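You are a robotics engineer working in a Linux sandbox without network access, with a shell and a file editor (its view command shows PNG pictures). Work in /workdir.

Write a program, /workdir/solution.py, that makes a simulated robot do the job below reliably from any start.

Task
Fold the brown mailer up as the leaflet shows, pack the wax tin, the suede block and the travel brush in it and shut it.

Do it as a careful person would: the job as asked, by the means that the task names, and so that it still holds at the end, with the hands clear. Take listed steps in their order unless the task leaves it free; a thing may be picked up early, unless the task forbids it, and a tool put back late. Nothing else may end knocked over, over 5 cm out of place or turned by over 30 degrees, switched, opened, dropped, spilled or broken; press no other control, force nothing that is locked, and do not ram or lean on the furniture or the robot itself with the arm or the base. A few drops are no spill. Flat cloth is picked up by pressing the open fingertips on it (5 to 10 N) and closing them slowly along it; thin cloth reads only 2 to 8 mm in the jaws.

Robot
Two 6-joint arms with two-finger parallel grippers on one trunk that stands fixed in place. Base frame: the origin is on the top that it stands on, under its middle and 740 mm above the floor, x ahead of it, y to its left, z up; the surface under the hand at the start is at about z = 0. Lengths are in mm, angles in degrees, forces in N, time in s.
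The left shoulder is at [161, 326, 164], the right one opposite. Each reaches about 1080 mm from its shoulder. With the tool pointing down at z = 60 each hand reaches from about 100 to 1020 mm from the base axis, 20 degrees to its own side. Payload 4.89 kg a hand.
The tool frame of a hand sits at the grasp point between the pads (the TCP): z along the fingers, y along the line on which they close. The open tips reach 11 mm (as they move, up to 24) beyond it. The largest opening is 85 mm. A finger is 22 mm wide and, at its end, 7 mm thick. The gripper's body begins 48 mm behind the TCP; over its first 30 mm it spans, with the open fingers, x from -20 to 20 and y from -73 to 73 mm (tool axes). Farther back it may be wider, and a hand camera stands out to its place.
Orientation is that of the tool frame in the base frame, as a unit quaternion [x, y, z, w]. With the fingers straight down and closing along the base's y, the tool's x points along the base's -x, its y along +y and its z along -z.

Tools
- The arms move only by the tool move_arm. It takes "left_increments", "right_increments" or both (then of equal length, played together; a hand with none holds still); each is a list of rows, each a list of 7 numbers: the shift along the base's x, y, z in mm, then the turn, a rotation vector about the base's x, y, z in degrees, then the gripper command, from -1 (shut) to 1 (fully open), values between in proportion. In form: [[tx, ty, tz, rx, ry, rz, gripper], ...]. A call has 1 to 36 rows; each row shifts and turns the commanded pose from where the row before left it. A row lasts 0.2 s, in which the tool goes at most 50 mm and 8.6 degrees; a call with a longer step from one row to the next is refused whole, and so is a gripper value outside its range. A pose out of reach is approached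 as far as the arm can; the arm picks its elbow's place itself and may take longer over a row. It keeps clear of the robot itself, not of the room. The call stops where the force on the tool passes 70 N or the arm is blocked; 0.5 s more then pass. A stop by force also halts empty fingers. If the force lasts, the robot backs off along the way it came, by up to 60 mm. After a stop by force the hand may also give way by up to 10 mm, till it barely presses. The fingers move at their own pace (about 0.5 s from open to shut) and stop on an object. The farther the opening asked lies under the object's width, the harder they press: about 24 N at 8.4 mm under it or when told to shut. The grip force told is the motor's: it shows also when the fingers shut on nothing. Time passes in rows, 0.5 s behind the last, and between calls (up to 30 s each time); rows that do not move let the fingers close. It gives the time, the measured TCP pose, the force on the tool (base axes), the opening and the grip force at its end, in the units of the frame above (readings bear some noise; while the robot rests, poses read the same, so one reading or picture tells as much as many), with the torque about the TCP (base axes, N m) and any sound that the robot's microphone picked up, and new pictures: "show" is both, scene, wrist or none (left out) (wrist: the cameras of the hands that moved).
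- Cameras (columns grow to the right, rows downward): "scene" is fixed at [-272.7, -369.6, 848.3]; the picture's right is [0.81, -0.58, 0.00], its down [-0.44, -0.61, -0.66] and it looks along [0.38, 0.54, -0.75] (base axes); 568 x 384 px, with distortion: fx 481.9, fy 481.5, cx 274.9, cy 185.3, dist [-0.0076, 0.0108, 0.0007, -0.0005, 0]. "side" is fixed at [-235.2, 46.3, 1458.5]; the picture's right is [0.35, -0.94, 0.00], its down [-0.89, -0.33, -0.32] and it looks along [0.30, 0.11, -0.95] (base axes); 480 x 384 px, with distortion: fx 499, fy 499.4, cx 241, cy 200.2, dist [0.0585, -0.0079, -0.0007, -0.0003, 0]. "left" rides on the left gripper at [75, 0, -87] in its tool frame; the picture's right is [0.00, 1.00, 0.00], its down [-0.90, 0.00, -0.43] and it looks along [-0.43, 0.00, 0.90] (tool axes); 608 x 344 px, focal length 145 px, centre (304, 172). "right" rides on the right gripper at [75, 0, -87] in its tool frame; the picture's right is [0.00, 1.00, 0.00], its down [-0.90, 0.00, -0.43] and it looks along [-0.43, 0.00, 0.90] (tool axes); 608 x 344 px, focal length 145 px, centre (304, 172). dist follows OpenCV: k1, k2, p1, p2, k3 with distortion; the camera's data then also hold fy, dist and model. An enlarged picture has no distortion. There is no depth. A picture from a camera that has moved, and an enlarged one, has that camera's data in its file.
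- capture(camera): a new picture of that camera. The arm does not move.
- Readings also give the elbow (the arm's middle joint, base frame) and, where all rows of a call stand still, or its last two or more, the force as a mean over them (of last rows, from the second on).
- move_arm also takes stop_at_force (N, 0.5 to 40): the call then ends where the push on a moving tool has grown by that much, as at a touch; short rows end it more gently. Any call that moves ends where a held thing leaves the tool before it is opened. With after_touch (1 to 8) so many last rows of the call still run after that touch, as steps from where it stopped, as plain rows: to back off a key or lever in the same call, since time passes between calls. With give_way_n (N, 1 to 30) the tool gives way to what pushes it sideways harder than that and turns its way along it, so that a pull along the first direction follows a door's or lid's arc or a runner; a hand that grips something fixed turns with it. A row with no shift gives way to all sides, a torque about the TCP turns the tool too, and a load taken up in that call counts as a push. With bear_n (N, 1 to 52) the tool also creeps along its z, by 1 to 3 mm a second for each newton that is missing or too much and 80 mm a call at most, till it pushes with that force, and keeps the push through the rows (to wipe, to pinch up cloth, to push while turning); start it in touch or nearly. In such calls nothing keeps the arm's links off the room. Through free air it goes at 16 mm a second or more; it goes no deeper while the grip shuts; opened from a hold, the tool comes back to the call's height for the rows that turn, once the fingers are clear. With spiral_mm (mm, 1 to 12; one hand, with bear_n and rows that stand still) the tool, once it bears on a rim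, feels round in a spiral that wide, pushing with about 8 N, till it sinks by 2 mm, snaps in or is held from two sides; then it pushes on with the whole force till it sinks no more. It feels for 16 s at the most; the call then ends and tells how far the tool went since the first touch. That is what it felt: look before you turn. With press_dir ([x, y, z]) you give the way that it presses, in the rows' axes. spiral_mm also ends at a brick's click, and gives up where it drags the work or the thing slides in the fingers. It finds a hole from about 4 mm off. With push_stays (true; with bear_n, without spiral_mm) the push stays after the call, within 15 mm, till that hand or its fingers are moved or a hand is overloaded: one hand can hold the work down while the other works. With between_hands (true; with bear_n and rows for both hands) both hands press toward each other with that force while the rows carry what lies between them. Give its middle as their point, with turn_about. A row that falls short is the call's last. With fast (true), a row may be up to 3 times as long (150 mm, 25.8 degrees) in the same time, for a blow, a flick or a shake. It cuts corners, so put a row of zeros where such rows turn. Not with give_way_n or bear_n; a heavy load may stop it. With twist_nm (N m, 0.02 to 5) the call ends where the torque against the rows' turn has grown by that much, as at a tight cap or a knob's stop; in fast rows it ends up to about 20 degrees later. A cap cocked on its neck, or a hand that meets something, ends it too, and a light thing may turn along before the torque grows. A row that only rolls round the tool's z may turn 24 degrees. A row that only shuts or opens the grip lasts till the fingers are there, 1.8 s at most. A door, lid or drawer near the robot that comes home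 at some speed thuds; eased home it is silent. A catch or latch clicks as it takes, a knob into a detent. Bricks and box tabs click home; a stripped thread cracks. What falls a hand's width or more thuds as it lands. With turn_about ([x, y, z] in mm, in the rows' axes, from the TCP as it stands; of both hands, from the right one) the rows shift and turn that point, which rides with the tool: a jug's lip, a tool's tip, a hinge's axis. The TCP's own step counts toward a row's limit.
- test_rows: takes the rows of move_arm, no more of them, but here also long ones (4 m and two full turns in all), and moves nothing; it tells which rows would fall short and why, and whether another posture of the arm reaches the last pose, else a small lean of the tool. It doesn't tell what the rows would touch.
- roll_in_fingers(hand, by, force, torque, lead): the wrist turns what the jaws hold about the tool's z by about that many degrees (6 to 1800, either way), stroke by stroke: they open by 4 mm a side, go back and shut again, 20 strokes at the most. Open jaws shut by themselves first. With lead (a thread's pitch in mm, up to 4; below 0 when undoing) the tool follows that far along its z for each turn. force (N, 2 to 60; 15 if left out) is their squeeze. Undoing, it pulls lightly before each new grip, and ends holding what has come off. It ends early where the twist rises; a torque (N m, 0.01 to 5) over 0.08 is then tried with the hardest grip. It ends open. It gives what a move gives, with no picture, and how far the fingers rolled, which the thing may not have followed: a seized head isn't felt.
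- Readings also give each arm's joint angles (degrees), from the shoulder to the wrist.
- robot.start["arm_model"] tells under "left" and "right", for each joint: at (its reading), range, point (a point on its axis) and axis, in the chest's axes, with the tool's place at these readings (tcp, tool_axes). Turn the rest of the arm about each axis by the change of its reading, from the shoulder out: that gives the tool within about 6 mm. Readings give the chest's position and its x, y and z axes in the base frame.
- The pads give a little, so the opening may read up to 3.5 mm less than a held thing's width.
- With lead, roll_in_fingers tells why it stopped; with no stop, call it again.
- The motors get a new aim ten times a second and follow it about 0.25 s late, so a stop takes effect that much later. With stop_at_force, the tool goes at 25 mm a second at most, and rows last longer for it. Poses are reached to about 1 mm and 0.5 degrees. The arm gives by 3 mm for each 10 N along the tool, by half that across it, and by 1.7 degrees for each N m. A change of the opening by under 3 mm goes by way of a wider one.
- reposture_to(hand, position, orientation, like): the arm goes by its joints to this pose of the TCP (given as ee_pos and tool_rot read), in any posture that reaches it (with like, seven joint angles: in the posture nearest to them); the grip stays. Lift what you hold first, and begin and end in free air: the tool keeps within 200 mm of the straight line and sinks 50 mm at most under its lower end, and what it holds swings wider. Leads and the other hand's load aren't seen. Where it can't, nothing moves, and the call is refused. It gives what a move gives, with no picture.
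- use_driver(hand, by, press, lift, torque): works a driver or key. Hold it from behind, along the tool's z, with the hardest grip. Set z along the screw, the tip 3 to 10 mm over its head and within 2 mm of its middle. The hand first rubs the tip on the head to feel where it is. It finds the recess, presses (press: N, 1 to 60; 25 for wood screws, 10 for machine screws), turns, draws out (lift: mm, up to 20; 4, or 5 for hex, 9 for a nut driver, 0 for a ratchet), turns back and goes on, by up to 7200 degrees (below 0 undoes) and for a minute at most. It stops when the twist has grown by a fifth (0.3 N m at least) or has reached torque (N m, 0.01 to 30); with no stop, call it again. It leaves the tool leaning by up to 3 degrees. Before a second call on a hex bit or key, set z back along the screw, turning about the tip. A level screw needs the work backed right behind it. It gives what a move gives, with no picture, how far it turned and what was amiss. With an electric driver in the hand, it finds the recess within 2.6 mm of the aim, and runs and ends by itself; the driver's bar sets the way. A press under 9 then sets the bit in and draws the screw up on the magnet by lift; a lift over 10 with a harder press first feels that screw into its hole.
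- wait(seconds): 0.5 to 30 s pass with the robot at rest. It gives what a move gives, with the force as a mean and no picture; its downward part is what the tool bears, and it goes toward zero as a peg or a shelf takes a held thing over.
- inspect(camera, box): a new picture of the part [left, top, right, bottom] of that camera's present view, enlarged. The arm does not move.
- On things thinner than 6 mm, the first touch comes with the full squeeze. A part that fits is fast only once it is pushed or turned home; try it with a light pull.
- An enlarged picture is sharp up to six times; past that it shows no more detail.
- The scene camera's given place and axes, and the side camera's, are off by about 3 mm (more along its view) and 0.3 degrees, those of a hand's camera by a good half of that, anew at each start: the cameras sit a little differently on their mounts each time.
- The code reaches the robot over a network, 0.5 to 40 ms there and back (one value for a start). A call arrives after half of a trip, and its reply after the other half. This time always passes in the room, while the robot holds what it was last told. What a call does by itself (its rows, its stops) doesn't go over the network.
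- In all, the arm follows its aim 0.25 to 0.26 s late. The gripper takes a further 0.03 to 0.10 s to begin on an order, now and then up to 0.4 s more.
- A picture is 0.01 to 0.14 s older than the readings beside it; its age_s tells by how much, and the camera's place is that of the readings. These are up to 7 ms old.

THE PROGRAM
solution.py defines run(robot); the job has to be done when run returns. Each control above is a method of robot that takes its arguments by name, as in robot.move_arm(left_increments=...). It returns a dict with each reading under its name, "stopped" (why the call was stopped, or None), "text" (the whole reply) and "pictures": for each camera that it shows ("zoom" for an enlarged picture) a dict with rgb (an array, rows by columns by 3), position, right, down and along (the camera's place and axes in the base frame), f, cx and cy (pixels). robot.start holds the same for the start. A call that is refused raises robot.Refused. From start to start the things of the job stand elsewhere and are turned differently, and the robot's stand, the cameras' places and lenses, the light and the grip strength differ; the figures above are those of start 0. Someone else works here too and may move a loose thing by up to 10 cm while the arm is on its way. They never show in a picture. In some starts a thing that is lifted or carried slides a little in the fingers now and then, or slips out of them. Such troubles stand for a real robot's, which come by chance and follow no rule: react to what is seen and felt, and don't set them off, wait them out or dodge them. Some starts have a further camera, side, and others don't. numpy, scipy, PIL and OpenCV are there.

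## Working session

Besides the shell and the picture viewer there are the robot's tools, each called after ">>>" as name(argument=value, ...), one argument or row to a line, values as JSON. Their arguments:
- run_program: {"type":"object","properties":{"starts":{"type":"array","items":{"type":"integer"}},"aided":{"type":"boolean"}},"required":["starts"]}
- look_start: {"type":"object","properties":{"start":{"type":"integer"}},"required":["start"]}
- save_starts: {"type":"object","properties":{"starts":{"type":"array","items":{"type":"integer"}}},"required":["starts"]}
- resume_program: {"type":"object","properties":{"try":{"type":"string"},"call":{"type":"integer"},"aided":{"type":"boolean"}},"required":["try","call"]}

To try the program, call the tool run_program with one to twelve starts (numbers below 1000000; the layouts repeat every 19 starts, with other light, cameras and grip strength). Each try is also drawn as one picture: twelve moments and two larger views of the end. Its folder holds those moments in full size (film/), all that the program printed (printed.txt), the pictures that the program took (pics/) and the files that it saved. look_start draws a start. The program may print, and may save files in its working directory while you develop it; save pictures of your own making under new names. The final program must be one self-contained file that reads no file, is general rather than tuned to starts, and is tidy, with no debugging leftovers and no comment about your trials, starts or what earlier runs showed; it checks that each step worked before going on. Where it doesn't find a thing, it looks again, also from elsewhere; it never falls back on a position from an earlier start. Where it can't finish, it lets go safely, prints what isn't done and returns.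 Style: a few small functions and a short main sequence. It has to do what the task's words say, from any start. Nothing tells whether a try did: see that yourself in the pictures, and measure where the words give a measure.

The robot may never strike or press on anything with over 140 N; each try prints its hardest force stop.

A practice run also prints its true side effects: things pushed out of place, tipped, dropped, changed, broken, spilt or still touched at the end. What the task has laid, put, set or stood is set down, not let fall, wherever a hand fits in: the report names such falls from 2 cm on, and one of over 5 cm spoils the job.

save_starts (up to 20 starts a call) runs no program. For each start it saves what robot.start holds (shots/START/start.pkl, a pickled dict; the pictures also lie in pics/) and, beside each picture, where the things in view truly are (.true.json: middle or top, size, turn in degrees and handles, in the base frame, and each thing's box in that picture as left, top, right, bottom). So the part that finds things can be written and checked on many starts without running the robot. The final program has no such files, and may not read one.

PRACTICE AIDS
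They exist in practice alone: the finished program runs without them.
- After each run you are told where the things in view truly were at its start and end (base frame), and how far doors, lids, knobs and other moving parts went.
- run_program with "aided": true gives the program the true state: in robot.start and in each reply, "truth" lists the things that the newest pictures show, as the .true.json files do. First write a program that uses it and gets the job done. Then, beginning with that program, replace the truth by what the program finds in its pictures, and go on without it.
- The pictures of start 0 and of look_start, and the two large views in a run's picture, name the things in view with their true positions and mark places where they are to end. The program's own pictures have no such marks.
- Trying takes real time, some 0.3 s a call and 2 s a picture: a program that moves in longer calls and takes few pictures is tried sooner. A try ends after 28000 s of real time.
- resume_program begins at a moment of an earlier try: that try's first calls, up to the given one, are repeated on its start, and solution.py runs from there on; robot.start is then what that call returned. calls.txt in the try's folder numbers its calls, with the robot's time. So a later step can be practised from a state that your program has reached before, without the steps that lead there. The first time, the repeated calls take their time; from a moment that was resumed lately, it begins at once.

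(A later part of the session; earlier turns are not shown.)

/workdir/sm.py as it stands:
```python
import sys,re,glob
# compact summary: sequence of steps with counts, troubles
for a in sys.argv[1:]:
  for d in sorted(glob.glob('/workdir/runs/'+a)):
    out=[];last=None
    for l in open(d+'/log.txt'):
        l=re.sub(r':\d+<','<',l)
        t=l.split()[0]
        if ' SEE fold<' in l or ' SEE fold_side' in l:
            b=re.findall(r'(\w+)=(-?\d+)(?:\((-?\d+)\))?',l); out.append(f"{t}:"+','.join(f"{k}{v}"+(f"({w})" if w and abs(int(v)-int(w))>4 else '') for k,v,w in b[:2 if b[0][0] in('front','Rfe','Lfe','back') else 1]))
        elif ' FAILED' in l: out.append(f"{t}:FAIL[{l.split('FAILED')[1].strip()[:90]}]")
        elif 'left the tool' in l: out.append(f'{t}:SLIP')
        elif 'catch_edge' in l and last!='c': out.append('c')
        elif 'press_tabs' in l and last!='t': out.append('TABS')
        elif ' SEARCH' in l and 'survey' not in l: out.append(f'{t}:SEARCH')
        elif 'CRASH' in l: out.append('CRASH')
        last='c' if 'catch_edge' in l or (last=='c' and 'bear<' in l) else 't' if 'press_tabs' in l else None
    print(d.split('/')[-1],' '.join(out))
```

>>> run_program(
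  starts=[177,178,179,180,181,182,183,184,185,186,187,188],
  aided=true,
)

```text
start 177: the program ran to its end; ended at 388 s after 228 calls; force stops 0; side effects: none; picture: runs/050_start177/film.png
truly, at the start (base frame, mm): brown mailer middle [163.0, -5.0, 1.0], turned -83.0 degrees; wax tin middle [376.0, -193.0, 9.0], turned -117.0 degrees; brown mailer inside top [167.0, -5.0, 2.0], turned -83.0 degrees; suede block middle [61.0, 273.0, 8.0], turned -143.0 degrees; travel brush middle [38.0, -258.0, 11.0], turned -72.0 degrees; brown mailer tuck flap middle [395.0, 24.0, 1.0], turned to -0.0 degrees (shut 90.0, open 0.0); brown mailer right lid wing middle [333.0, -85.0, 1.0], turned to 0.0 degrees (shut 90.0, open 0.0); brown mailer left lid wing middle [308.0, 114.0, 1.0], turned to 0.0 degrees (shut 90.0, open 0.0); brown mailer lid middle [320.0, 14.0, 1.0], turned to -0.0 degrees (shut 90.0, open 0.0); brown mailer right back ear middle [254.0, -99.0, 1.0], turned to 0.0 degrees (shut 90.0, open 0.0)
truly, at the end (base frame, mm): brown mailer middle [259.0, -5.0, 1.0], turned -79.0 degrees; wax tin middle [340.0, -277.0, 9.0], turned -117.0 degrees; brown mailer inside top [263.0, -4.0, 2.0], turned -79.0 degrees; suede block middle [61.0, 273.0, 8.0], turned -143.0 degrees; travel brush middle [38.0, -258.0, 11.0], turned -72.0 degrees; brown mailer left lid wing middle [337.0, 112.0, 93.0], turned to 0.2 degrees (shut 90.0, open 0.0); brown mailer right lid wing middle [374.0, -86.0, 93.0], turned to 0.3 degrees (shut 90.0, open 0.0); brown mailer tuck flap middle [394.0, 20.0, 152.0], turned to 40.0 degrees (shut 90.0, open 0.0); brown mailer right inner wall middle [277.0, -100.0, 64.0], turned to 70.8 degrees (shut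 90.0, open 0.0); brown mailer lid middle [355.0, 13.0, 93.0], turned to -34.9 degrees (shut 90.0, open 0.0); brown mailer left back ear middle [278.0, 84.0, 34.0], turned to 88.8 degrees (shut 90.0, open 0.0); brown mailer right back ear middle [309.0, -82.0, 34.0], turned to 86.7 degrees (shut 90.0, open 0.0); brown mailer right outer wall middle [278.0, -109.0, 25.0], turned to 51.0 degrees (shut 90.0, open 0.0); brown mailer right front ear middle [241.0, -94.0, 34.0], turned to 87.3 degrees (shut 90.0, open 0.0); brown mailer left front ear middle [210.0, 69.0, 34.0], turned to 93.3 degrees (shut 90.0, open 0.0); brown mailer left wall top middle [231.0, 143.0, 1.0], turned to -0.1 degrees (shut 90.0, open 0.0)
truly, parts that move: brown mailer tuck flap turns from 90 (shut) to 0 (open) degrees: -0 at the start, -0 to 63.3 on the way, 40 at the end; brown mailer right lid wing turns from 90 (shut) to 0 (open) degrees: 0 at the start, 0 to 0.4 on the way, 0.3 at the end; brown mailer left lid wing turns from 90 (shut) to 0 (open) degrees: 0 at the start, 0 to 0.3 on the way, 0.2 at the end; brown mailer lid turns from 90 (shut) to 0 (open) degrees: -0 at the start, -71.5 to 4.3 on the way, -34.9 at the end; brown mailer right back ear turns from 90 (shut) to 0 (open) degrees: 0 at the start, -21.9 to 146.9 on the way, 86.7 at the end; brown mailer left back ear turns from 90 (shut) to 0 (open) degrees: 0 at the start, -21.9 to 146.3 on the way, 88.8 at the end; brown mailer left wall top turns from 90 (shut) to 0 (open) degrees: -0 at the start, -0.1 to -0 on the way, -0.1 at the end; brown mailer left outer wall turns from 90 (shut) to 0 (open) degrees: -0 at the start, -0 to 0.5 on the way, 0.1 at the end
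Not finished: the right wall crease stands at 48 instead of 90 degrees, the right rim crease stands at 68 instead of 85 degrees

start 178: the program ran to its end; ended at 605 s after 306 calls; force stops 0; side effects: none; picture: runs/050_start178/film.png
truly, at the start (base frame, mm): brown mailer middle [145.0, 49.0, 1.0], turned -99.0 degrees; wax tin middle [158.0, -215.0, 9.0], turned 175.0 degrees; brown mailer inside top [149.0, 48.0, 2.0], turned -99.0 degrees; suede block middle [83.0, 279.0, 8.0], turned 0.0 degrees; travel brush middle [4.0, -167.0, 11.0], turned 9.0 degrees; mailer leaflet middle [500.0, 378.0, 133.0], turned -103.0 degrees; brown mailer left lid wing middle [318.0, 123.0, 1.0], turned to 0.0 degrees (shut 90.0, open 0.0); brown mailer tuck flap middle [375.0, 12.0, 1.0], turned to -0.0 degrees (shut 90.0, open 0.0); brown mailer right lid wing middle [286.0, -75.0, 1.0], turned to 0.0 degrees (shut 90.0, open 0.0); brown mailer left back ear middle [239.0, 140.0, 1.0], turned to 0.0 degrees (shut 90.0, open 0.0)
truly, at the end (base frame, mm): brown mailer middle [244.0, -21.0, 1.0], turned -87.0 degrees; wax tin middle [232.0, -56.0, 11.0], turned -95.0 degrees; brown mailer inside top [248.0, -21.0, 2.0], turned -87.0 degrees; travel brush middle [243.0, 10.0, 13.0], turned 1.0 degrees; brown mailer left wall top middle [240.0, 63.0, 63.0], turned to 86.5 degrees (shut 90.0, open 0.0); brown mailer right wall top middle [249.0, -105.0, 63.0], turned to 83.3 degrees (shut 90.0, open 0.0); brown mailer right back ear middle [277.0, -103.0, 31.0], turned to 89.4 degrees (shut 90.0, open 0.0); brown mailer left back ear middle [268.0, 64.0, 31.0], turned to 89.4 degrees (shut 90.0, open 0.0); brown mailer left lid wing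 middle [244.0, 55.0, 38.0], turned to 92.9 degrees (shut 90.0, open 0.0); brown mailer right lid wing middle [252.0, -97.0, 38.0], turned to 92.5 degrees (shut 90.0, open 0.0); brown mailer left outer wall middle [240.0, 65.0, 32.0], turned to 89.5 degrees (shut 90.0, open 0.0); brown mailer right outer wall middle [249.0, -107.0, 32.0], turned to 89.6 degrees (shut 90.0, open 0.0); brown mailer left inner wall middle [240.0, 60.0, 33.0], turned to 92.9 degrees (shut 90.0, open 0.0); brown mailer right inner wall middle [249.0, -102.0, 33.0], turned to 96.0 degrees (shut 90.0, open 0.0); brown mailer left front ear middle [211.0, 61.0, 31.0], turned to 89.4 degrees (shut 90.0, open 0.0); brown mailer right front ear middle [220.0, -106.0, 31.0], turned to 89.4 degrees (shut 90.0, open 0.0)
truly, parts that move: brown mailer left lid wing turns from 90 (shut) to 0 (open) degrees: 0 at the start, 0 to 172 on the way, 92.9 at the end; brown mailer tuck flap turns from 90 (shut) to 0 (open) degrees: -0 at the start, -0 to 107.9 on the way, 85.3 at the end; brown mailer right lid wing turns from 90 (shut) to 0 (open) degrees: 0 at the start, 0 to 172 on the way, 92.5 at the end; brown mailer left back ear turns from 90 (shut) to 0 (open) degrees: 0 at the start, -27.7 to 146.7 on the way, 89.4 at the end; brown mailer right back ear turns from 90 (shut) to 0 (open) degrees: 0 at the start, -27.7 to 149.6 on the way, 89.4 at the end; brown mailer left outer wall turns from 90 (shut) to 0 (open) degrees: -0 at the start, -0 to 90.4 on the way, 89.5 at the end; brown mailer left wall top turns from 90 (shut) to 0 (open) degrees: -0 at the start, -0 to 89.3 on the way, 86.5 at the end; brown mailer back wall turns from 90 (shut) to 0 (open) degrees: -0 at the start, -0.1 to 149.5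 on the way, 88.3 at the end
The mailer is folded, packed and shut.

start 179: the program ran to its end; ended at 596 s after 294 calls; force stops 0; side effects: none; picture: runs/050_start179/film.png
truly, at the start (base frame, mm): brown mailer middle [98.0, -184.0, 1.0], turned -65.0 degrees; wax tin middle [194.0, -340.0, 11.0], turned -7.0 degrees; brown mailer inside top [101.0, -182.0, 2.0], turned -65.0 degrees; suede block middle [241.0, 96.0, 8.0], turned 160.0 degrees; travel brush middle [357.0, -335.0, 11.0], turned 175.0 degrees; mailer leaflet middle [521.0, 217.0, 133.0], turned -77.0 degrees; brown mailer tuck flap middle [310.0, -87.0, 1.0], turned to -0.0 degrees (shut 90.0, open 0.0)
truly, at the end (base frame, mm): brown mailer middle [228.0, -30.0, 1.0], turned -88.0 degrees; brown mailer inside top [232.0, -30.0, 2.0], turned -88.0 degrees; suede block middle [262.0, -41.0, 10.0], turned -87.0 degrees; travel brush middle [231.0, 3.0, 13.0], turned -177.0 degrees; brown mailer left wall top middle [225.0, 54.0, 63.0], turned to 85.7 degrees (shut 90.0, open 0.0); brown mailer right wall top middle [231.0, -114.0, 63.0], turned to 83.3 degrees (shut 90.0, open 0.0); brown mailer left back ear middle [254.0, 55.0, 31.0], turned to 89.4 degrees (shut 90.0, open 0.0); brown mailer left lid wing middle [229.0, 47.0, 38.0], turned to 92.8 degrees (shut 90.0, open 0.0); brown mailer right lid wing middle [235.0, -106.0, 38.0], turned to 93.3 degrees (shut 90.0, open 0.0); brown mailer left outer wall middle [225.0, 56.0, 32.0], turned to 89.6 degrees (shut 90.0, open 0.0); brown mailer right outer wall middle [232.0, -116.0, 32.0], turned to 89.6 degrees (shut 90.0, open 0.0); brown mailer left inner wall middle [225.0, 51.0, 33.0], turned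 to 93.6 degrees (shut 90.0, open 0.0); brown mailer right inner wall middle [231.0, -111.0, 33.0], turned to 96.0 degrees (shut 90.0, open 0.0); brown mailer left front ear middle [197.0, 53.0, 31.0], turned to 89.4 degrees (shut 90.0, open 0.0); brown mailer right front ear middle [203.0, -114.0, 31.0], turned to 89.4 degrees (shut 90.0, open 0.0); brown mailer lid middle [231.0, -30.0, 61.0], turned to 94.1 degrees (shut 90.0, open 0.0)
truly, parts that move: brown mailer tuck flap turns from 90 (shut) to 0 (open) degrees: -0 at the start, -0 to 109.8 on the way, 85.2 at the end; brown mailer lid turns from 90 (shut) to 0 (open) degrees: -0 at the start, -73.9 to 94.1 on the way, 94.1 at the end; brown mailer right lid wing turns from 90 (shut) to 0 (open) degrees: 0 at the start, 0 to 172 on the way, 93.3 at the end; brown mailer back wall turns from 90 (shut) to 0 (open) degrees: 0 at the start, -0.1 to 148.9 on the way, 88.4 at the end; brown mailer right back ear turns from 90 (shut) to 0 (open) degrees: 0 at the start, -27.2 to 150.1 on the way, 89.4 at the end; brown mailer left lid wing turns from 90 (shut) to 0 (open) degrees: 0 at the start, 0 to 172 on the way, 92.8 at the end; brown mailer left back ear turns from 90 (shut) to 0 (open) degrees: 0 at the start, -27.2 to 148.6 on the way, 89.4 at the end; brown mailer right outer wall turns from 90 (shut) to 0 (open) degrees: -0 at the start, -0 to 90.4 on the way, 89.6 at the end
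The mailer is folded, packed and shut.

start 180: the program ran to its end; ended at 628 s after 315 calls; force stops 0; side effects: none; picture: runs/050_start180/film.png
truly, at the start (base frame, mm): brown mailer middle [154.0, -21.0, 1.0], turned -60.0 degrees; wax tin middle [171.0, -174.0, 11.0], turned 70.0 degrees; brown mailer inside top [157.0, -19.0, 2.0], turned -60.0 degrees; suede block middle [160.0, 335.0, 8.0], turned -14.0 degrees; travel brush middle [172.0, -293.0, 11.0], turned 63.0 degrees; brown mailer tuck flap middle [355.0, 97.0, 1.0], turned to -0.0 degrees (shut 90.0, open 0.0); brown mailer right lid wing middle [341.0, -27.0, 1.0], turned to 0.0 degrees (shut 90.0, open 0.0); mailer leaflet middle [487.0, 422.0, 133.0], turned -104.0 degrees; brown mailer lid middle [290.0, 59.0, 1.0], turned to -0.0 degrees (shut 90.0, open 0.0); brown mailer left lid wing middle [239.0, 146.0, 1.0], turned to 0.0 degrees (shut 90.0, open 0.0)
truly, at the end (base frame, mm): brown mailer middle [247.0, -14.0, 1.0], turned -92.0 degrees; wax tin middle [233.0, -45.0, 11.0], turned 153.0 degrees; brown mailer inside top [251.0, -14.0, 2.0], turned -92.0 degrees; suede block middle [280.0, -31.0, 10.0], turned 89.0 degrees; travel brush middle [251.0, 16.0, 13.0], turned -3.0 degrees; brown mailer left wall top middle [250.0, 70.0, 63.0], turned to 85.6 degrees (shut 90.0, open 0.0); brown mailer right wall top middle [244.0, -98.0, 63.0], turned to 83.5 degrees (shut 90.0, open 0.0); brown mailer left back ear middle [277.0, 68.0, 30.0], turned to 89.4 degrees (shut 90.0, open 0.0); brown mailer right back ear middle [271.0, -99.0, 30.0], turned to 89.4 degrees (shut 90.0, open 0.0); brown mailer left lid wing middle [251.0, 62.0, 39.0],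 turned to 92.8 degrees (shut 90.0, open 0.0); brown mailer right lid wing middle [246.0, -91.0, 39.0], turned to 92.5 degrees (shut 90.0, open 0.0); brown mailer left outer wall middle [250.0, 72.0, 32.0], turned to 89.6 degrees (shut 90.0, open 0.0); brown mailer left inner wall middle [250.0, 67.0, 33.0], turned to 93.7 degrees (shut 90.0, open 0.0); brown mailer right outer wall middle [244.0, -100.0, 32.0], turned to 89.6 degrees (shut 90.0, open 0.0); brown mailer right inner wall middle [244.0, -95.0, 33.0], turned to 95.8 degrees (shut 90.0, open 0.0); brown mailer left front ear middle [221.0, 70.0, 31.0], turned to 89.4 degrees (shut 90.0, open 0.0)
truly, parts that move: brown mailer tuck flap turns from 90 (shut) to 0 (open) degrees: -0 at the start, -0 to 108.8 on the way, 87.9 at the end; brown mailer right lid wing turns from 90 (shut) to 0 (open) degrees: 0 at the start, 0 to 172 on the way, 92.5 at the end; brown mailer lid turns from 90 (shut) to 0 (open) degrees: -0 at the start, -74.3 to 91.6 on the way, 91.6 at the end; brown mailer left lid wing turns from 90 (shut) to 0 (open) degrees: 0 at the start, 0 to 172 on the way, 92.8 at the end; brown mailer right inner wall turns from 90 (shut) to 0 (open) degrees: 0 at the start, 0 to 126.1 on the way, 95.8 at the end; brown mailer right wall top turns from 90 (shut) to 0 (open) degrees: 0 at the start, -0.1 to 88.2 on the way, 83.5 at the end; brown mailer right outer wall turns from 90 (shut) to 0 (open) degrees: -0 at the start, -0.1 to 90.4 on the way, 89.6 at the end; brown mailer right back ear turns from 90 (shut) to 0 (open) degrees: 0 at the start, -27.1 to 148.1 on the way, 89.4 at the end
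The mailer is folded, packed and shut.

start 181: the program ran to its end; ended at 616 s after 319 calls; force stops 0; side effects: none; picture: runs/050_start181/film.png
truly, at the start (base frame, mm): brown mailer middle [200.0, 42.0, 1.0], turned -90.0 degrees; wax tin middle [120.0, -162.0, 9.0], turned -101.0 degrees; brown mailer inside top [204.0, 42.0, 2.0], turned -90.0 degrees; suede block middle [181.0, 374.0, 8.0], turned 127.0 degrees; travel brush middle [28.0, -180.0, 11.0], turned -127.0 degrees; mailer leaflet middle [475.0, 472.0, 133.0], turned -90.0 degrees; brown mailer tuck flap middle [433.0, 42.0, 1.0], turned to -0.0 degrees (shut 90.0, open 0.0); brown mailer right lid wing middle [358.0, -58.0, 1.0], turned to 0.0 degrees (shut 90.0, open 0.0); brown mailer lid middle [358.0, 42.0, 1.0], turned to -0.0 degrees (shut 90.0, open 0.0); brown mailer right back ear middle [277.0, -62.0, 1.0], turned to 0.0 degrees (shut 90.0, open 0.0); brown mailer left lid wing middle [358.0, 143.0, 1.0], turned to 0.0 degrees (shut 90.0, open 0.0); brown mailer back wall middle [279.0, 42.0, 1.0], turned to -0.0 degrees (shut 90.0, open 0.0)
truly, at the end (base frame, mm): brown mailer middle [242.0, -16.0, 1.0], turned -89.0 degrees; wax tin middle [224.0, -39.0, 11.0], turned 78.0 degrees; brown mailer inside top [246.0, -16.0, 2.0], turned -89.0 degrees; suede block middle [276.0, -30.0, 10.0], turned -89.0 degrees; travel brush middle [246.0, 14.0, 13.0], turned 180.0 degrees; brown mailer left wall top middle [241.0, 68.0, 63.0], turned to 85.4 degrees (shut 90.0, open 0.0); brown mailer right wall top middle [243.0, -100.0, 63.0], turned to 83.6 degrees (shut 90.0, open 0.0); brown mailer left back ear middle [270.0, 68.0, 31.0], turned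 to 89.4 degrees (shut 90.0, open 0.0); brown mailer left lid wing middle [245.0, 61.0, 39.0], turned to 92.6 degrees (shut 90.0, open 0.0); brown mailer right back ear middle [272.0, -99.0, 31.0], turned to 89.4 degrees (shut 90.0, open 0.0); brown mailer left outer wall middle [241.0, 70.0, 32.0], turned to 89.5 degrees (shut 90.0, open 0.0); brown mailer left inner wall middle [241.0, 65.0, 33.0], turned to 93.9 degrees (shut 90.0, open 0.0); brown mailer right lid wing middle [247.0, -92.0, 39.0], turned to 92.6 degrees (shut 90.0, open 0.0); brown mailer right outer wall middle [243.0, -102.0, 32.0], turned to 89.6 degrees (shut 90.0, open 0.0); brown mailer right inner wall middle [243.0, -97.0, 33.0], turned to 95.7 degrees (shut 90.0, open 0.0); brown mailer left front ear middle [212.0, 67.0, 31.0], turned to 89.4 degrees (shut 90.0, open 0.0)
truly, parts that move: brown mailer tuck flap turns from 90 (shut) to 0 (open) degrees: -0 at the start, -0 to 109.5 on the way, 85 at the end; brown mailer right lid wing turns from 90 (shut) to 0 (open) degrees: 0 at the start, 0 to 172 on the way, 92.6 at the end; brown mailer lid turns from 90 (shut) to 0 (open) degrees: -0 at the start, -77.6 to 94.2 on the way, 94.2 at the end; brown mailer right back ear turns from 90 (shut) to 0 (open) degrees: 0 at the start, -30.6 to 150.6 on the way, 89.4 at the end; brown mailer left lid wing turns from 90 (shut) to 0 (open) degrees: 0 at the start, 0 to 172 on the way, 92.6 at the end; brown mailer back wall turns from 90 (shut) to 0 (open) degrees: -0 at the start, -0.1 to 151 on the way, 87.6 at the end; brown mailer left back ear turns from 90 (shut) to 0 (open) degrees: 0 at the start, -30.6 to 146.5 on the way, 89.4 at the end; brown mailer left outer wall turns from 90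 (shut) to 0 (open) degrees: -0 at the start, -0 to 90.4 on the way, 89.5 at the end
The mailer is folded, packed and shut.

start 182: the program ran to its end; ended at 706 s after 370 calls; force stops 0; side effects: none; picture: runs/050_start182/film.png
truly, at the start (base frame, mm): brown mailer middle [222.0, -91.0, 1.0], turned 87.0 degrees; wax tin middle [122.0, 287.0, 9.0], turned 106.0 degrees; brown mailer inside top [218.0, -90.0, 2.0], turned 87.0 degrees; suede block middle [248.0, -439.0, 8.0], turned 70.0 degrees; travel brush middle [22.0, 124.0, 11.0], turned 173.0 degrees; brown mailer right front ear middle [305.0, 10.0, 1.0], turned to -0.0 degrees (shut 90.0, open 0.0); brown mailer front wall middle [301.0, -95.0, 1.0], turned to -0.0 degrees (shut 90.0, open 0.0); brown mailer left front ear middle [295.0, -199.0, 1.0], turned to -0.0 degrees (shut 90.0, open 0.0)
truly, at the end (base frame, mm): brown mailer middle [249.0, -15.0, 1.0], turned -89.0 degrees; wax tin middle [235.0, -46.0, 11.0], turned 122.0 degrees; brown mailer inside top [253.0, -15.0, 2.0], turned -89.0 degrees; suede block middle [278.0, -30.0, 10.0], turned -89.0 degrees; travel brush middle [253.0, 15.0, 13.0], turned 2.0 degrees; brown mailer left wall top middle [247.0, 68.0, 63.0], turned to 85.4 degrees (shut 90.0, open 0.0); brown mailer right wall top middle [251.0, -99.0, 63.0], turned to 83.2 degrees (shut 90.0, open 0.0); brown mailer left back ear middle [274.0, 69.0, 30.0], turned to 89.4 degrees (shut 90.0, open 0.0); brown mailer right back ear middle [278.0, -98.0, 30.0], turned to 89.4 degrees (shut 90.0, open 0.0); brown mailer left lid wing middle [249.0, 61.0, 38.0], turned to 92.5 degrees (shut 90.0, open 0.0); brown mailer right lid wing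 middle [252.0, -92.0, 38.0], turned to 92.5 degrees (shut 90.0, open 0.0); brown mailer left outer wall middle [246.0, 71.0, 32.0], turned to 89.6 degrees (shut 90.0, open 0.0); brown mailer right outer wall middle [251.0, -101.0, 32.0], turned to 89.6 degrees (shut 90.0, open 0.0); brown mailer left inner wall middle [247.0, 66.0, 33.0], turned to 93.9 degrees (shut 90.0, open 0.0); brown mailer right inner wall middle [250.0, -96.0, 33.0], turned to 96.1 degrees (shut 90.0, open 0.0); brown mailer left front ear middle [218.0, 68.0, 31.0], turned to 89.4 degrees (shut 90.0, open 0.0)
truly, parts that move: brown mailer right front ear turns from 90 (shut) to 0 (open) degrees: -0 at the start, -27.7 to 96.2 on the way, 89.4 at the end; brown mailer front wall turns from 90 (shut) to 0 (open) degrees: -0 at the start, -0 to 149.9 on the way, 88.2 at the end; brown mailer left front ear turns from 90 (shut) to 0 (open) degrees: -0 at the start, -27.7 to 95.1 on the way, 89.4 at the end; brown mailer right inner wall turns from 90 (shut) to 0 (open) degrees: -0 at the start, -0 to 125.3 on the way, 96.1 at the end; brown mailer left outer wall turns from 90 (shut) to 0 (open) degrees: -0 at the start, -0 to 90.4 on the way, 89.6 at the end; brown mailer right wall top turns from 90 (shut) to 0 (open) degrees: -0 at the start, -0 to 87.8 on the way, 83.2 at the end; brown mailer left wall top turns from 90 (shut) to 0 (open) degrees: -0 at the start, -0 to 87.9 on the way, 85.4 at the end; brown mailer right outer wall turns from 90 (shut) to 0 (open) degrees: -0 at the start, -0 to 90.4 on the way, 89.6 at the end
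The mailer is folded, packed and shut.

start 183: the program ran to its end; ended at 628 s after 315 calls; force stops 0; side effects: none; picture: runs/050_start183/film.png
truly, at the start (base frame, mm): brown mailer middle [184.0, 44.0, 1.0], turned -92.0 degrees; wax tin middle [62.0, -213.0, 9.0], turned 104.0 degrees; brown mailer inside top [188.0, 43.0, 2.0], turned -92.0 degrees; suede block middle [199.0, 245.0, 10.0], turned 164.0 degrees; travel brush middle [187.0, -145.0, 13.0], turned 49.0 degrees; mailer leaflet middle [445.0, 458.0, 133.0], turned -94.0 degrees; brown mailer left lid wing middle [345.0, 139.0, 1.0], turned to 0.0 degrees (shut 90.0, open 0.0); brown mailer tuck flap middle [417.0, 36.0, 1.0], turned to -0.0 degrees (shut 90.0, open 0.0); brown mailer lid middle [342.0, 38.0, 1.0], turned to -0.0 degrees (shut 90.0, open 0.0); brown mailer left back ear middle [265.0, 145.0, 1.0], turned to 0.0 degrees (shut 90.0, open 0.0); brown mailer right lid wing middle [339.0, -62.0, 1.0], turned to 0.0 degrees (shut 90.0, open 0.0); brown mailer left inner wall middle [190.0, 226.0, 1.0], turned to -0.0 degrees (shut 90.0, open 0.0); brown mailer back wall middle [263.0, 41.0, 1.0], turned to -0.0 degrees (shut 90.0, open 0.0)
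truly, at the end (base frame, mm): brown mailer middle [252.0, -17.0, 1.0], turned -87.0 degrees; wax tin middle [242.0, -37.0, 11.0], turned 174.0 degrees; brown mailer inside top [256.0, -17.0, 2.0], turned -87.0 degrees; suede block middle [284.0, -29.0, 10.0], turned 90.0 degrees; travel brush middle [257.0, 16.0, 13.0], turned 3.0 degrees; brown mailer left wall top middle [248.0, 66.0, 63.0], turned to 84.9 degrees (shut 90.0, open 0.0); brown mailer right wall top middle [256.0, -101.0, 63.0], turned to 82.7 degrees (shut 90.0, open 0.0); brown mailer left back ear middle [275.0, 68.0, 30.0], turned to 89.4 degrees (shut 90.0, open 0.0); brown mailer right back ear middle [283.0, -100.0, 30.0], turned to 89.4 degrees (shut 90.0, open 0.0); brown mailer left lid wing middle [249.0, 59.0, 38.0], turned to 92.9 degrees (shut 90.0, open 0.0); brown mailer right lid wing middle [256.0, -94.0, 38.0], turned to 92.2 degrees (shut 90.0, open 0.0); brown mailer left outer wall middle [248.0, 69.0, 32.0], turned to 89.6 degrees (shut 90.0, open 0.0); brown mailer left inner wall middle [248.0, 64.0, 33.0], turned to 94.4 degrees (shut 90.0, open 0.0); brown mailer right outer wall middle [256.0, -103.0, 32.0], turned to 89.6 degrees (shut 90.0, open 0.0); brown mailer right inner wall middle [256.0, -98.0, 33.0], turned to 96.6 degrees (shut 90.0, open 0.0); brown mailer left front ear middle [220.0, 65.0, 31.0], turned to 89.4 degrees (shut 90.0, open 0.0)
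truly, parts that move: brown mailer left lid wing turns from 90 (shut) to 0 (open) degrees: 0 at the start, 0 to 172 on the way, 92.9 at the end; brown mailer tuck flap turns from 90 (shut) to 0 (open) degrees: -0 at the start, -0 to 108.9 on the way, 88.6 at the end; brown mailer lid turns from 90 (shut) to 0 (open) degrees: -0 at the start, -74.6 to 91 on the way, 90.9 at the end; brown mailer left back ear turns from 90 (shut) to 0 (open) degrees: 0 at the start, -26.9 to 150.9 on the way, 89.4 at the end; brown mailer right lid wing turns from 90 (shut) to 0 (open) degrees: 0 at the start, 0 to 172 on the way, 92.2 at the end; brown mailer left inner wall turns from 90 (shut) to 0 (open) degrees: -0 at the start, -0.3 to 125.9 on the way, 94.4 at the end; brown mailer back wall turns from 90 (shut) to 0 (open) degrees: -0 at the start, -0.1 to 148.9 on the way, 91.1 at the end; brown mailer right back ear turns from 90 (shut) to 0 (open) degrees: 0 at the start, -26.9 to 149.6 on the way, 89.4 at the end
The mailer is folded, packed and shut.

start 184: the program ran to its end; ended at 633 s after 325 calls; force stops 0; side effects: none; picture: runs/050_start184/film.png
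truly, at the start (base frame, mm): brown mailer middle [153.0, -58.0, 1.0], turned -120.0 degrees; wax tin middle [310.0, -226.0, 11.0], turned 14.0 degrees; brown mailer inside top [156.0, -60.0, 2.0], turned -120.0 degrees; suede block middle [115.0, 152.0, 8.0], turned -87.0 degrees; travel brush middle [112.0, -213.0, 13.0], turned 33.0 degrees; brown mailer left lid wing middle [340.0, -51.0, 1.0], turned to 0.0 degrees (shut 90.0, open 0.0); brown mailer left back ear middle [273.0, -7.0, 1.0], turned to 0.0 degrees (shut 90.0, open 0.0); brown mailer tuck flap middle [354.0, -176.0, 1.0], turned to -0.0 degrees (shut 90.0, open 0.0); brown mailer left inner wall middle [245.0, 100.0, 1.0], turned to -0.0 degrees (shut 90.0, open 0.0); brown mailer lid middle [289.0, -138.0, 1.0], turned to -0.0 degrees (shut 90.0, open 0.0); brown mailer left wall top middle [229.0, 72.0, 1.0], turned to -0.0 degrees (shut 90.0, open 0.0); brown mailer left outer wall middle [212.0, 43.0, 1.0], turned to -0.0 degrees (shut 90.0, open 0.0); brown mailer back wall middle [222.0, -98.0, 1.0], turned to -0.0 degrees (shut 90.0, open 0.0); mailer leaflet middle [416.0, 379.0, 133.0], turned -85.0 degrees; brown mailer left front ear middle [139.0, 71.0, 1.0], turned to -0.0 degrees (shut 90.0, open 0.0)
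truly, at the end (base frame, mm): brown mailer middle [245.0, -11.0, 1.0], turned -87.0 degrees; wax tin middle [232.0, -41.0, 11.0], turned -74.0 degrees; brown mailer inside top [249.0, -11.0, 2.0], turned -87.0 degrees; suede block middle [278.0, -25.0, 10.0], turned -86.0 degrees; travel brush middle [247.0, 21.0, 13.0], turned -178.0 degrees; brown mailer right wall top middle [249.0, -95.0, 63.0], turned to 84.9 degrees (shut 90.0, open 0.0); brown mailer left wall top middle [241.0, 73.0, 63.0], turned to 89.2 degrees (shut 90.0, open 0.0); brown mailer right back ear middle [277.0, -93.0, 30.0], turned to 89.4 degrees (shut 90.0, open 0.0); brown mailer left back ear middle [269.0, 74.0, 30.0], turned to 89.4 degrees (shut 90.0, open 0.0); brown mailer right lid wing middle [250.0, -87.0, 39.0], turned to 92.3 degrees (shut 90.0, open 0.0); brown mailer left lid wing middle [243.0, 65.0, 39.0], turned to 92.8 degrees (shut 90.0, open 0.0); brown mailer right outer wall middle [249.0, -97.0, 32.0], turned to 89.6 degrees (shut 90.0, open 0.0); brown mailer right inner wall middle [249.0, -92.0, 33.0], turned to 94.4 degrees (shut 90.0, open 0.0); brown mailer left outer wall middle [241.0, 75.0, 32.0], turned to 89.6 degrees (shut 90.0, open 0.0); brown mailer left inner wall middle [241.0, 70.0, 33.0], turned to 90.1 degrees (shut 90.0, open 0.0); brown mailer right front ear middle [222.0, -96.0, 30.0], turned to 89.4 degrees (shut 90.0, open 0.0)
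truly, parts that move: brown mailer left lid wing turns from 90 (shut) to 0 (open) degrees: 0 at the start, 0 to 172 on the way, 92.8 at the end; brown mailer left back ear turns from 90 (shut) to 0 (open) degrees: 0 at the start, -28 to 147.3 on the way, 89.4 at the end; brown mailer tuck flap turns from 90 (shut) to 0 (open) degrees: -0 at the start, -0 to 107.4 on the way, 88 at the end; brown mailer left inner wall turns from 90 (shut) to 0 (open) degrees: -0 at the start, -0.3 to 124.9 on the way, 90.1 at the end; brown mailer lid turns from 90 (shut) to 0 (open) degrees: -0 at the start, -77.3 to 92.4 on the way, 91.5 at the end; brown mailer left wall top turns from 90 (shut) to 0 (open) degrees: -0 at the start, -0 to 90.7 on the way, 89.2 at the end; brown mailer left outer wall turns from 90 (shut) to 0 (open) degrees: -0 at the start, -0 to 90.4 on the way, 89.6 at the end; brown mailer back wall turns from 90 (shut) to 0 (open) degrees: -0 at the start, -0.1 to 150.5 on the way, 89.6 at the end
The mailer is folded, packed and shut.

start 185: the program ran to its end; ended at 704 s after 359 calls; force stops 0; side effects: none; picture: runs/050_start185/film.png
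truly, at the start (base frame, mm): brown mailer middle [154.0, -6.0, 1.0], turned 109.0 degrees; wax tin middle [117.0, 281.0, 9.0], turned -142.0 degrees; brown mailer inside top [150.0, -7.0, 2.0], turned 109.0 degrees; suede block middle [189.0, -296.0, 8.0], turned 42.0 degrees; travel brush middle [212.0, 389.0, 11.0], turned 12.0 degrees; brown mailer left front ear middle [261.0, -80.0, 1.0], turned to -0.0 degrees (shut 90.0, open 0.0); brown mailer front wall middle [229.0, 19.0, 1.0], turned to 0.0 degrees (shut 90.0, open 0.0); brown mailer right front ear middle [195.0, 118.0, 1.0], turned to -0.0 degrees (shut 90.0, open 0.0); brown mailer left outer wall middle [191.0, -117.0, 1.0], turned to -0.0 degrees (shut 90.0, open 0.0); brown mailer left wall top middle [202.0, -148.0, 1.0], turned to -0.0 degrees (shut 90.0, open 0.0); brown mailer left inner wall middle [212.0, -179.0, 1.0], turned to -0.0 degrees (shut 90.0, open 0.0); brown mailer right outer wall middle [117.0, 105.0, 1.0], turned to -0.0 degrees (shut 90.0, open 0.0)
truly, at the end (base frame, mm): brown mailer middle [238.0, -8.0, 1.0], turned -89.0 degrees; brown mailer inside top [242.0, -8.0, 2.0], turned -89.0 degrees; suede block middle [267.0, -22.0, 10.0], turned -87.0 degrees; travel brush middle [239.0, 23.0, 13.0], turned -177.0 degrees; brown mailer left wall top middle [237.0, 76.0, 63.0], turned to 85.2 degrees (shut 90.0, open 0.0); brown mailer right wall top middle [239.0, -92.0, 63.0], turned to 82.7 degrees (shut 90.0, open 0.0); brown mailer left back ear middle [265.0, 76.0, 31.0], turned to 89.4 degrees (shut 90.0, open 0.0); brown mailer right back ear middle [267.0, -91.0, 31.0], turned to 89.4 degrees (shut 90.0, open 0.0); brown mailer left lid wing middle [241.0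, 68.0, 38.0], turned to 92.9 degrees (shut 90.0, open 0.0); brown mailer right lid wing middle [242.0, -85.0, 38.0], turned to 92.7 degrees (shut 90.0, open 0.0); brown mailer left outer wall middle [237.0, 78.0, 32.0], turned to 89.6 degrees (shut 90.0, open 0.0); brown mailer left inner wall middle [237.0, 73.0, 33.0], turned to 94.1 degrees (shut 90.0, open 0.0); brown mailer right outer wall middle [239.0, -94.0, 32.0], turned to 89.6 degrees (shut 90.0, open 0.0); brown mailer right inner wall middle [239.0, -89.0, 33.0], turned to 96.6 degrees (shut 90.0, open 0.0); brown mailer left front ear middle [209.0, 75.0, 31.0], turned to 89.4 degrees (shut 90.0, open 0.0); brown mailer right front ear middle [210.0, -92.0, 31.0], turned to 89.4 degrees (shut 90.0, open 0.0)
truly, parts that move: brown mailer left front ear turns from 90 (shut) to 0 (open) degrees: -0 at the start, -26.4 to 91.7 on the way, 89.4 at the end; brown mailer front wall turns from 90 (shut) to 0 (open) degrees: 0 at the start, 0 to 148.7 on the way, 87.4 at the end; brown mailer right front ear turns from 90 (shut) to 0 (open) degrees: -0 at the start, -26.4 to 95.4 on the way, 89.4 at the end; brown mailer left outer wall turns from 90 (shut) to 0 (open) degrees: -0 at the start, -0 to 90.4 on the way, 89.6 at the end; brown mailer left wall top turns from 90 (shut) to 0 (open) degrees: -0 at the start, -0 to 88.3 on the way, 85.2 at the end; brown mailer left inner wall turns from 90 (shut) to 0 (open) degrees: -0 at the start, -0.1 to 124.8 on the way, 94.1 at the end; brown mailer right outer wall turns from 90 (shut) to 0 (open) degrees: -0 at the start, -0 to 90.4 on the way, 89.6 at the end; brown mailer left back ear turns from 90 (shut) to 0 (open) degrees: 0 at the start, -23.1 to 145.4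 on the way, 89.4 at the end
The mailer is folded, packed and shut.

start 186: the program ran to its end; ended at 722 s after 371 calls; force stops 0; side effects: none; picture: runs/050_start186/film.png
truly, at the start (base frame, mm): brown mailer middle [102.0, -136.0, 1.0], turned 89.0 degrees; wax tin middle [225.0, 109.0, 9.0], turned -31.0 degrees; brown mailer inside top [98.0, -136.0, 2.0], turned 89.0 degrees; suede block middle [264.0, -401.0, 8.0], turned -141.0 degrees; travel brush middle [35.0, 151.0, 11.0], turned -175.0 degrees; brown mailer right front ear middle [181.0, -32.0, 1.0], turned to -0.0 degrees (shut 90.0, open 0.0); brown mailer front wall middle [181.0, -137.0, 1.0], turned to 0.0 degrees (shut 90.0, open 0.0); brown mailer left front ear middle [179.0, -241.0, 1.0], turned to -0.0 degrees (shut 90.0, open 0.0); brown mailer right outer wall middle [103.0, -19.0, 1.0], turned to -0.0 degrees (shut 90.0, open 0.0); brown mailer right wall top middle [104.0, 14.0, 1.0], turned to -0.0 degrees (shut 90.0, open 0.0); brown mailer right inner wall middle [104.0, 47.0, 1.0], turned to -0.0 degrees (shut 90.0, open 0.0)
truly, at the end (base frame, mm): brown mailer middle [244.0, -19.0, 1.0], turned -91.0 degrees; wax tin middle [229.0, -47.0, 11.0], turned 162.0 degrees; brown mailer inside top [248.0, -19.0, 2.0], turned -91.0 degrees; travel brush middle [248.0, 13.0, 13.0], turned 0.0 degrees; brown mailer left wall top middle [245.0, 65.0, 63.0], turned to 89.4 degrees (shut 90.0, open 0.0); brown mailer right wall top middle [243.0, -103.0, 63.0], turned to 86.1 degrees (shut 90.0, open 0.0); brown mailer left back ear middle [273.0, 64.0, 31.0], turned to 89.4 degrees (shut 90.0, open 0.0); brown mailer right back ear middle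 [271.0, -103.0, 31.0], turned to 89.4 degrees (shut 90.0, open 0.0); brown mailer left lid wing middle [248.0, 58.0, 38.0], turned to 92.9 degrees (shut 90.0, open 0.0); brown mailer right lid wing middle [246.0, -95.0, 38.0], turned to 93.0 degrees (shut 90.0, open 0.0); brown mailer left outer wall middle [245.0, 67.0, 32.0], turned to 89.5 degrees (shut 90.0, open 0.0); brown mailer right outer wall middle [243.0, -105.0, 32.0], turned to 89.6 degrees (shut 90.0, open 0.0); brown mailer left inner wall middle [245.0, 62.0, 33.0], turned to 90.0 degrees (shut 90.0, open 0.0); brown mailer right inner wall middle [243.0, -100.0, 33.0], turned to 93.2 degrees (shut 90.0, open 0.0); brown mailer left front ear middle [216.0, 65.0, 31.0], turned to 89.4 degrees (shut 90.0, open 0.0); brown mailer right front ear middle [214.0, -102.0, 31.0], turned to 89.4 degrees (shut 90.0, open 0.0)
truly, parts that move: brown mailer right front ear turns from 90 (shut) to 0 (open) degrees: -0 at the start, -26.9 to 93.5 on the way, 89.4 at the end; brown mailer front wall turns from 90 (shut) to 0 (open) degrees: 0 at the start, 0 to 148.9 on the way, 87.5 at the end; brown mailer left front ear turns from 90 (shut) to 0 (open) degrees: -0 at the start, -26.9 to 94.1 on the way, 89.4 at the end; brown mailer right outer wall turns from 90 (shut) to 0 (open) degrees: -0 at the start, -0.1 to 90.4 on the way, 89.6 at the end; brown mailer right wall top turns from 90 (shut) to 0 (open) degrees: -0 at the start, -0 to 89.2 on the way, 86.1 at the end; brown mailer right inner wall turns from 90 (shut) to 0 (open) degrees: -0 at the start, -0 to 125.1 on the way, 93.2 at the end; brown mailer left outer wall turns from 90 (shut) to 0 (open) degrees: -0 at the start, -0 to 90.4 on the way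, 89.5 at the end; brown mailer left wall top turns from 90 (shut) to 0 (open) degrees: -0 at the start, -0 to 91.2 on the way, 89.4 at the end
The mailer is folded, packed and shut.

start 187: the program ran to its end; ended at 962 s after 490 calls; force stops 2, the hardest at 70 N; side effects: none; picture: runs/050_start187/film.png
truly, at the start (base frame, mm): brown mailer middle [39.0, -176.0, 1.0], turned 107.0 degrees; wax tin middle [5.0, 141.0, 9.0], turned 75.0 degrees; brown mailer inside top [35.0, -177.0, 2.0], turned 107.0 degrees; travel brush middle [118.0, 247.0, 11.0], turned -10.0 degrees
truly, at the end (base frame, mm): brown mailer middle [204.0, -31.0, 1.0], turned -93.0 degrees; wax tin middle [192.0, -53.0, 11.0], turned -137.0 degrees; travel brush middle [207.0, -2.0, 13.0], turned -3.0 degrees; brown mailer left wall top middle [209.0, 52.0, 63.0], turned to 85.2 degrees (shut 90.0, open 0.0); brown mailer right wall top middle [200.0, -115.0, 63.0], turned to 83.1 degrees (shut 90.0, open 0.0); brown mailer right back ear middle [228.0, -117.0, 31.0], turned to 89.4 degrees (shut 90.0, open 0.0); brown mailer left back ear middle [237.0, 50.0, 31.0], turned to 89.4 degrees (shut 90.0, open 0.0); brown mailer left lid wing middle [210.0, 45.0, 41.0], turned to 93.0 degrees (shut 90.0, open 0.0); brown mailer right lid wing middle [202.0, -108.0, 41.0], turned to 92.4 degrees (shut 90.0, open 0.0); brown mailer left outer wall middle [209.0, 54.0, 32.0], turned to 89.6 degrees (shut 90.0, open 0.0); brown mailer right outer wall middle [200.0, -117.0, 32.0], turned to 89.6 degrees (shut 90.0, open 0.0); brown mailer right inner wall middle [200.0, -112.0, 33.0], turned to 96.2 degrees (shut 90.0, open 0.0); brown mailer left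 inner wall middle [209.0, 49.0, 33.0], turned to 94.1 degrees (shut 90.0, open 0.0); brown mailer left front ear middle [180.0, 54.0, 31.0], turned to 89.4 degrees (shut 90.0, open 0.0); brown mailer lid middle [207.0, -32.0, 64.0], turned to 90.2 degrees (shut 90.0, open 0.0); brown mailer back wall middle [253.0, -34.0, 32.0], turned to 88.7 degrees (shut 90.0, open 0.0)
truly, parts that move: brown mailer front wall turns from 90 (shut) to 0 (open) degrees: 0 at the start, 0 to 149.1 on the way, 87.9 at the end; brown mailer left front ear turns from 90 (shut) to 0 (open) degrees: -0 at the start, -27.4 to 93.2 on the way, 89.4 at the end; brown mailer right front ear turns from 90 (shut) to 0 (open) degrees: -0 at the start, -27.4 to 95.8 on the way, 89.4 at the end; brown mailer left outer wall turns from 90 (shut) to 0 (open) degrees: -0 at the start, -0 to 90.4 on the way, 89.6 at the end; brown mailer left wall top turns from 90 (shut) to 0 (open) degrees: -0 at the start, -0 to 88.1 on the way, 85.2 at the end; brown mailer left inner wall turns from 90 (shut) to 0 (open) degrees: -0 at the start, -0.1 to 125.4 on the way, 94.1 at the end; brown mailer right outer wall turns from 90 (shut) to 0 (open) degrees: -0 at the start, -0 to 90.4 on the way, 89.6 at the end; brown mailer right inner wall turns from 90 (shut) to 0 (open) degrees: -0 at the start, -0.1 to 125.7 on the way, 96.2 at the end
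The mailer is folded, packed and shut.

start 188: the program ran to its end; ended at 568 s after 280 calls; force stops 0; side effects: none; picture: runs/050_start188/film.png
truly, at the start (base frame, mm): brown mailer middle [170.0, -51.0, 1.0], turned -98.0 degrees; wax tin middle [170.0, -331.0, 9.0], turned -122.0 degrees; brown mailer inside top [174.0, -51.0, 2.0], turned -98.0 degrees; suede block middle [19.0, 195.0, 8.0], turned 42.0 degrees; travel brush middle [317.0, -308.0, 11.0], turned 89.0 degrees; brown mailer tuck flap middle [401.0, -85.0, 1.0], turned to -0.0 degrees (shut 90.0, open 0.0); brown mailer lid middle [326.0, -74.0, 1.0], turned to -0.0 degrees (shut 90.0, open 0.0); brown mailer left lid wing middle [342.0, 25.0, 1.0], turned to 0.0 degrees (shut 90.0, open 0.0); brown mailer back wall middle [249.0, -63.0, 1.0], turned to -0.0 degrees (shut 90.0, open 0.0); brown mailer right lid wing middle [312.0, -173.0, 1.0], turned to 0.0 degrees (shut 90.0, open 0.0); brown mailer left back ear middle [262.0, 41.0, 1.0], turned to 0.0 degrees (shut 90.0, open 0.0); brown mailer right back ear middle [232.0, -166.0, 1.0], turned to 0.0 degrees (shut 90.0, open 0.0); brown mailer left outer wall middle [187.0, 65.0, 1.0], turned to -0.0 degrees (shut 90.0, open 0.0); brown mailer left wall top middle [192.0, 98.0, 1.0], turned to -0.0 degrees (shut 90.0, open 0.0); brown mailer right outer wall middle [153.0, -167.0, 1.0], turned to -0.0 degrees (shut 90.0, open 0.0); brown mailer left inner wall middle [197.0, 130.0, 1.0], turned to -0.0 degrees (shut 90.0, open 0.0)
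truly, at the end (base frame, mm): brown mailer middle [243.0, -25.0, 1.0], turned -88.0 degrees; brown mailer inside top [247.0, -25.0, 2.0], turned -88.0 degrees; suede block middle [274.0, -39.0, 10.0], turned -88.0 degrees; travel brush middle [249.0, 8.0, 13.0], turned 3.0 degrees; brown mailer left wall top middle [240.0, 59.0, 63.0], turned to 85.7 degrees (shut 90.0, open 0.0); brown mailer right wall top middle [247.0, -108.0, 63.0], turned to 84.2 degrees (shut 90.0, open 0.0); brown mailer left back ear middle [268.0, 60.0, 31.0], turned to 89.4 degrees (shut 90.0, open 0.0); brown mailer left lid wing middle [244.0, 52.0, 38.0], turned to 93.1 degrees (shut 90.0, open 0.0); brown mailer right lid wing middle [250.0, -101.0, 38.0], turned to 92.8 degrees (shut 90.0, open 0.0); brown mailer left outer wall middle [240.0, 61.0, 32.0], turned to 89.6 degrees (shut 90.0, open 0.0); brown mailer left inner wall middle [240.0, 56.0, 33.0], turned to 93.6 degrees (shut 90.0, open 0.0); brown mailer right outer wall middle [247.0, -111.0, 32.0], turned to 89.6 degrees (shut 90.0, open 0.0); brown mailer right inner wall middle [247.0, -106.0, 33.0], turned to 95.1 degrees (shut 90.0, open 0.0); brown mailer left front ear middle [211.0, 58.0, 31.0], turned to 89.4 degrees (shut 90.0, open 0.0); brown mailer right front ear middle [218.0, -109.0, 31.0], turned to 89.4 degrees (shut 90.0, open 0.0); brown mailer lid middle [246.0, -25.0, 61.0], turned to 93.8 degrees (shut 90.0, open 0.0)
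truly, parts that move: brown mailer tuck flap turns from 90 (shut) to 0 (open) degrees: -0 at the start, -0 to 110.1 on the way, 85.5 at the end; brown mailer lid turns from 90 (shut) to 0 (open) degrees: -0 at the start, -75.5 to 93.9 on the way, 93.8 at the end; brown mailer left lid wing turns from 90 (shut) to 0 (open) degrees: 0 at the start, 0 to 172 on the way, 93.1 at the end; brown mailer back wall turns from 90 (shut) to 0 (open) degrees: -0 at the start, -0.1 to 149.9 on the way, 88.5 at the end; brown mailer right lid wing turns from 90 (shut) to 0 (open) degrees: 0 at the start, 0 to 172 on the way, 92.8 at the end; brown mailer left back ear turns from 90 (shut) to 0 (open) degrees: 0 at the start, -27.7 to 148 on the way, 89.4 at the end; brown mailer right back ear turns from 90 (shut) to 0 (open) degrees: 0 at the start, -27.7 to 146.9 on the way, 89.4 at the end; brown mailer left outer wall turns from 90 (shut) to 0 (open) degrees: -0 at the start, -0 to 90.4 on the way, 89.6 at the end
The mailer is folded, packed and shut.
```

```bash
cd /workdir; python3 sm.py '050*' | cut -c1-600; tail -qn1 runs/050*/printed.txt
```

```text
050_start177 c 119:back81,lid-36 c 152:front90,Lfe-13 191:front74(64),Rfe90(97) 226:Lfe90,Lbe90 246:front81,back81 c 300:Rw45(50) 300:Rw45(50) 338:front89(76),Rw46(51) 338:front89(76),Rw47 375:front89(77),Rw48 375:front89(77),Rw48
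050_start178 c 181:back80,lid-36 c 215:front88,Lfe-12 254:Rfe90,Rbe90 288:Lfe90,Lbe90 308:front88,back82 c 350:Rw89 c 390:Lw90 493:back84,lid-9 516:back85,lid-8 535:back89,lid39 556:tuck61 585:lid86 605:lid90
050_start179 c 168:back81,lid-36 c 202:front88,Lfe-12 241:Rfe90(95),Rbe90 275:Lfe90,Lbe90 296:front87,back82 c 339:Rw89 c 380:Lw88 481:back85,lid-9 506:back86,lid-9 525:back87,lid41 546:tuck63 576:lid85 596:lid90
050_start180 c 143:back81,lid-38 c 176:front90,Lfe-13 215:Rfe90,Rbe90 249:Lfe90,Lbe90 270:front88,back82 c 312:Rw97 c c 362:Lw98 515:back87,lid-10 539:back86,lid-7 557:back88,lid38 578:tuck63 608:lid84 628:lid90
050_start181 c 126:back81,lid-37 c 159:front87,Lfe-11 198:Rfe90,Rbe90 232:Lfe90,Lbe90 253:front87,back83 c 292:Rw88 c 334:Lw89 347:SLIP 357:SEARCH 505:back85,lid-9 528:back85,lid-8 547:back89,lid38 567:tuck64 597:lid86 616:lid90
050_start182 c c 199:back81,lid-34 224:front88,Lfe-12 262:front80(70),Rfe90(96) 296:Lfe90(95),Lbe90 316:front86,back83 c 358:Rw88 TABS 369:Rw89 c 403:SLIP 409:Lw87 594:back87,lid-12 618:back85,lid-6 636:back86,lid41 656:tuck62 686:lid84 706:lid90
050_start183 c 151:back80,lid-36 c 184:front89,Lfe-13 223:Rfe90(95),Rbe90 258:Lfe90,Lbe90 278:front88,back82 c 320:Rw88 c 363:Lw84 389:SLIP 401:SEARCH 509:back88,lid-13 533:back87,lid-10 553:back88,lid40 573:tuck62 603:lid91 628:lid89
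050_start184 c 168:back80,lid-35 c 201:front87,Lfe-12 239:Rfe90,Rbe90 273:Lfe90,Lbe90 293:front88,back84 c 332:Rw89 c 374:Lw91 416:SLIP 425:SEARCH 518:back85,lid-9 541:back86,lid-8 559:back90,lid35 580:tuck62 609:lid92 633:lid90
050_start185 c c 211:back80,lid-34 236:front88,Lfe-10 275:Rfe90(95),Rbe90 309:Lfe90,Lbe90 330:front87,back83 c 372:Rw91 TABS 382:Rw90 c 423:Lw90 592:back83,lid-4 615:back87,lid-7 633:back87,lid41 654:tuck59 684:lid83 704:lid90
050_start186 c c 223:front79(49),back-1(82) 258:front88,Lfe-11 295:Rfe90,Rbe90 329:Lfe90,Lbe90 349:front88,back86 c 388:Rw92 c 429:Lw97 610:back86,lid-9 633:back86,lid-10 652:back86,lid42 672:tuck61 702:lid85 722:lid90
050_start187 24:SLIP 39:SEARCH 134:FAIL[turn_blank<fetch_blank the blank lies too near the robot for both hands] c c 343:back81,lid-34 370:front86,Lfe-10 408:front81(70),Rfe90(96) 420:FAIL[sweep_ear<fold_ear stopped in row 32 (right hand): the force on the tool passed its limit ] 494:Lfe90,Lbe90 514:front87,back83 c 557:Rw91 TABS 568:Rw90 c 593:FAIL[press<hold_floor stopped in row 2 (right hand): the force on the tool passed its limit at ] 626:Lw95 738:SLIP 758:SEARCH 846:back85,lid-6 869:back86,lid-5 887:back88,lid40 908:tuck64 937:lid93 962:lid90
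050_start188 c 129:back81,lid-36 c 162:front88,Lfe-10 201:Rfe90,Rbe90 236:Lfe90,Lbe90 256:front88,back83 c 296:Rw89 c 338:Lw90 455:back85,lid-8 479:back84,lid-5 498:back87,lid41 518:tuck63 548:lid85 568:lid90
Not finished: the right wall crease stands at 48 instead of 90 degrees, the right rim crease stands at 68 instead of 85 degrees
The mailer is folded, packed and shut.
The mailer is folded, packed and shut.
The mailer is folded, packed and shut.
The mailer is folded, packed and shut.
The mailer is folded, packed and shut.
The mailer is folded, packed and shut.
The mailer is folded, packed and shut.
The mailer is folded, packed and shut.
The mailer is folded, packed and shut.
The mailer is folded, packed and shut.
The mailer is folded, packed and shut.
```

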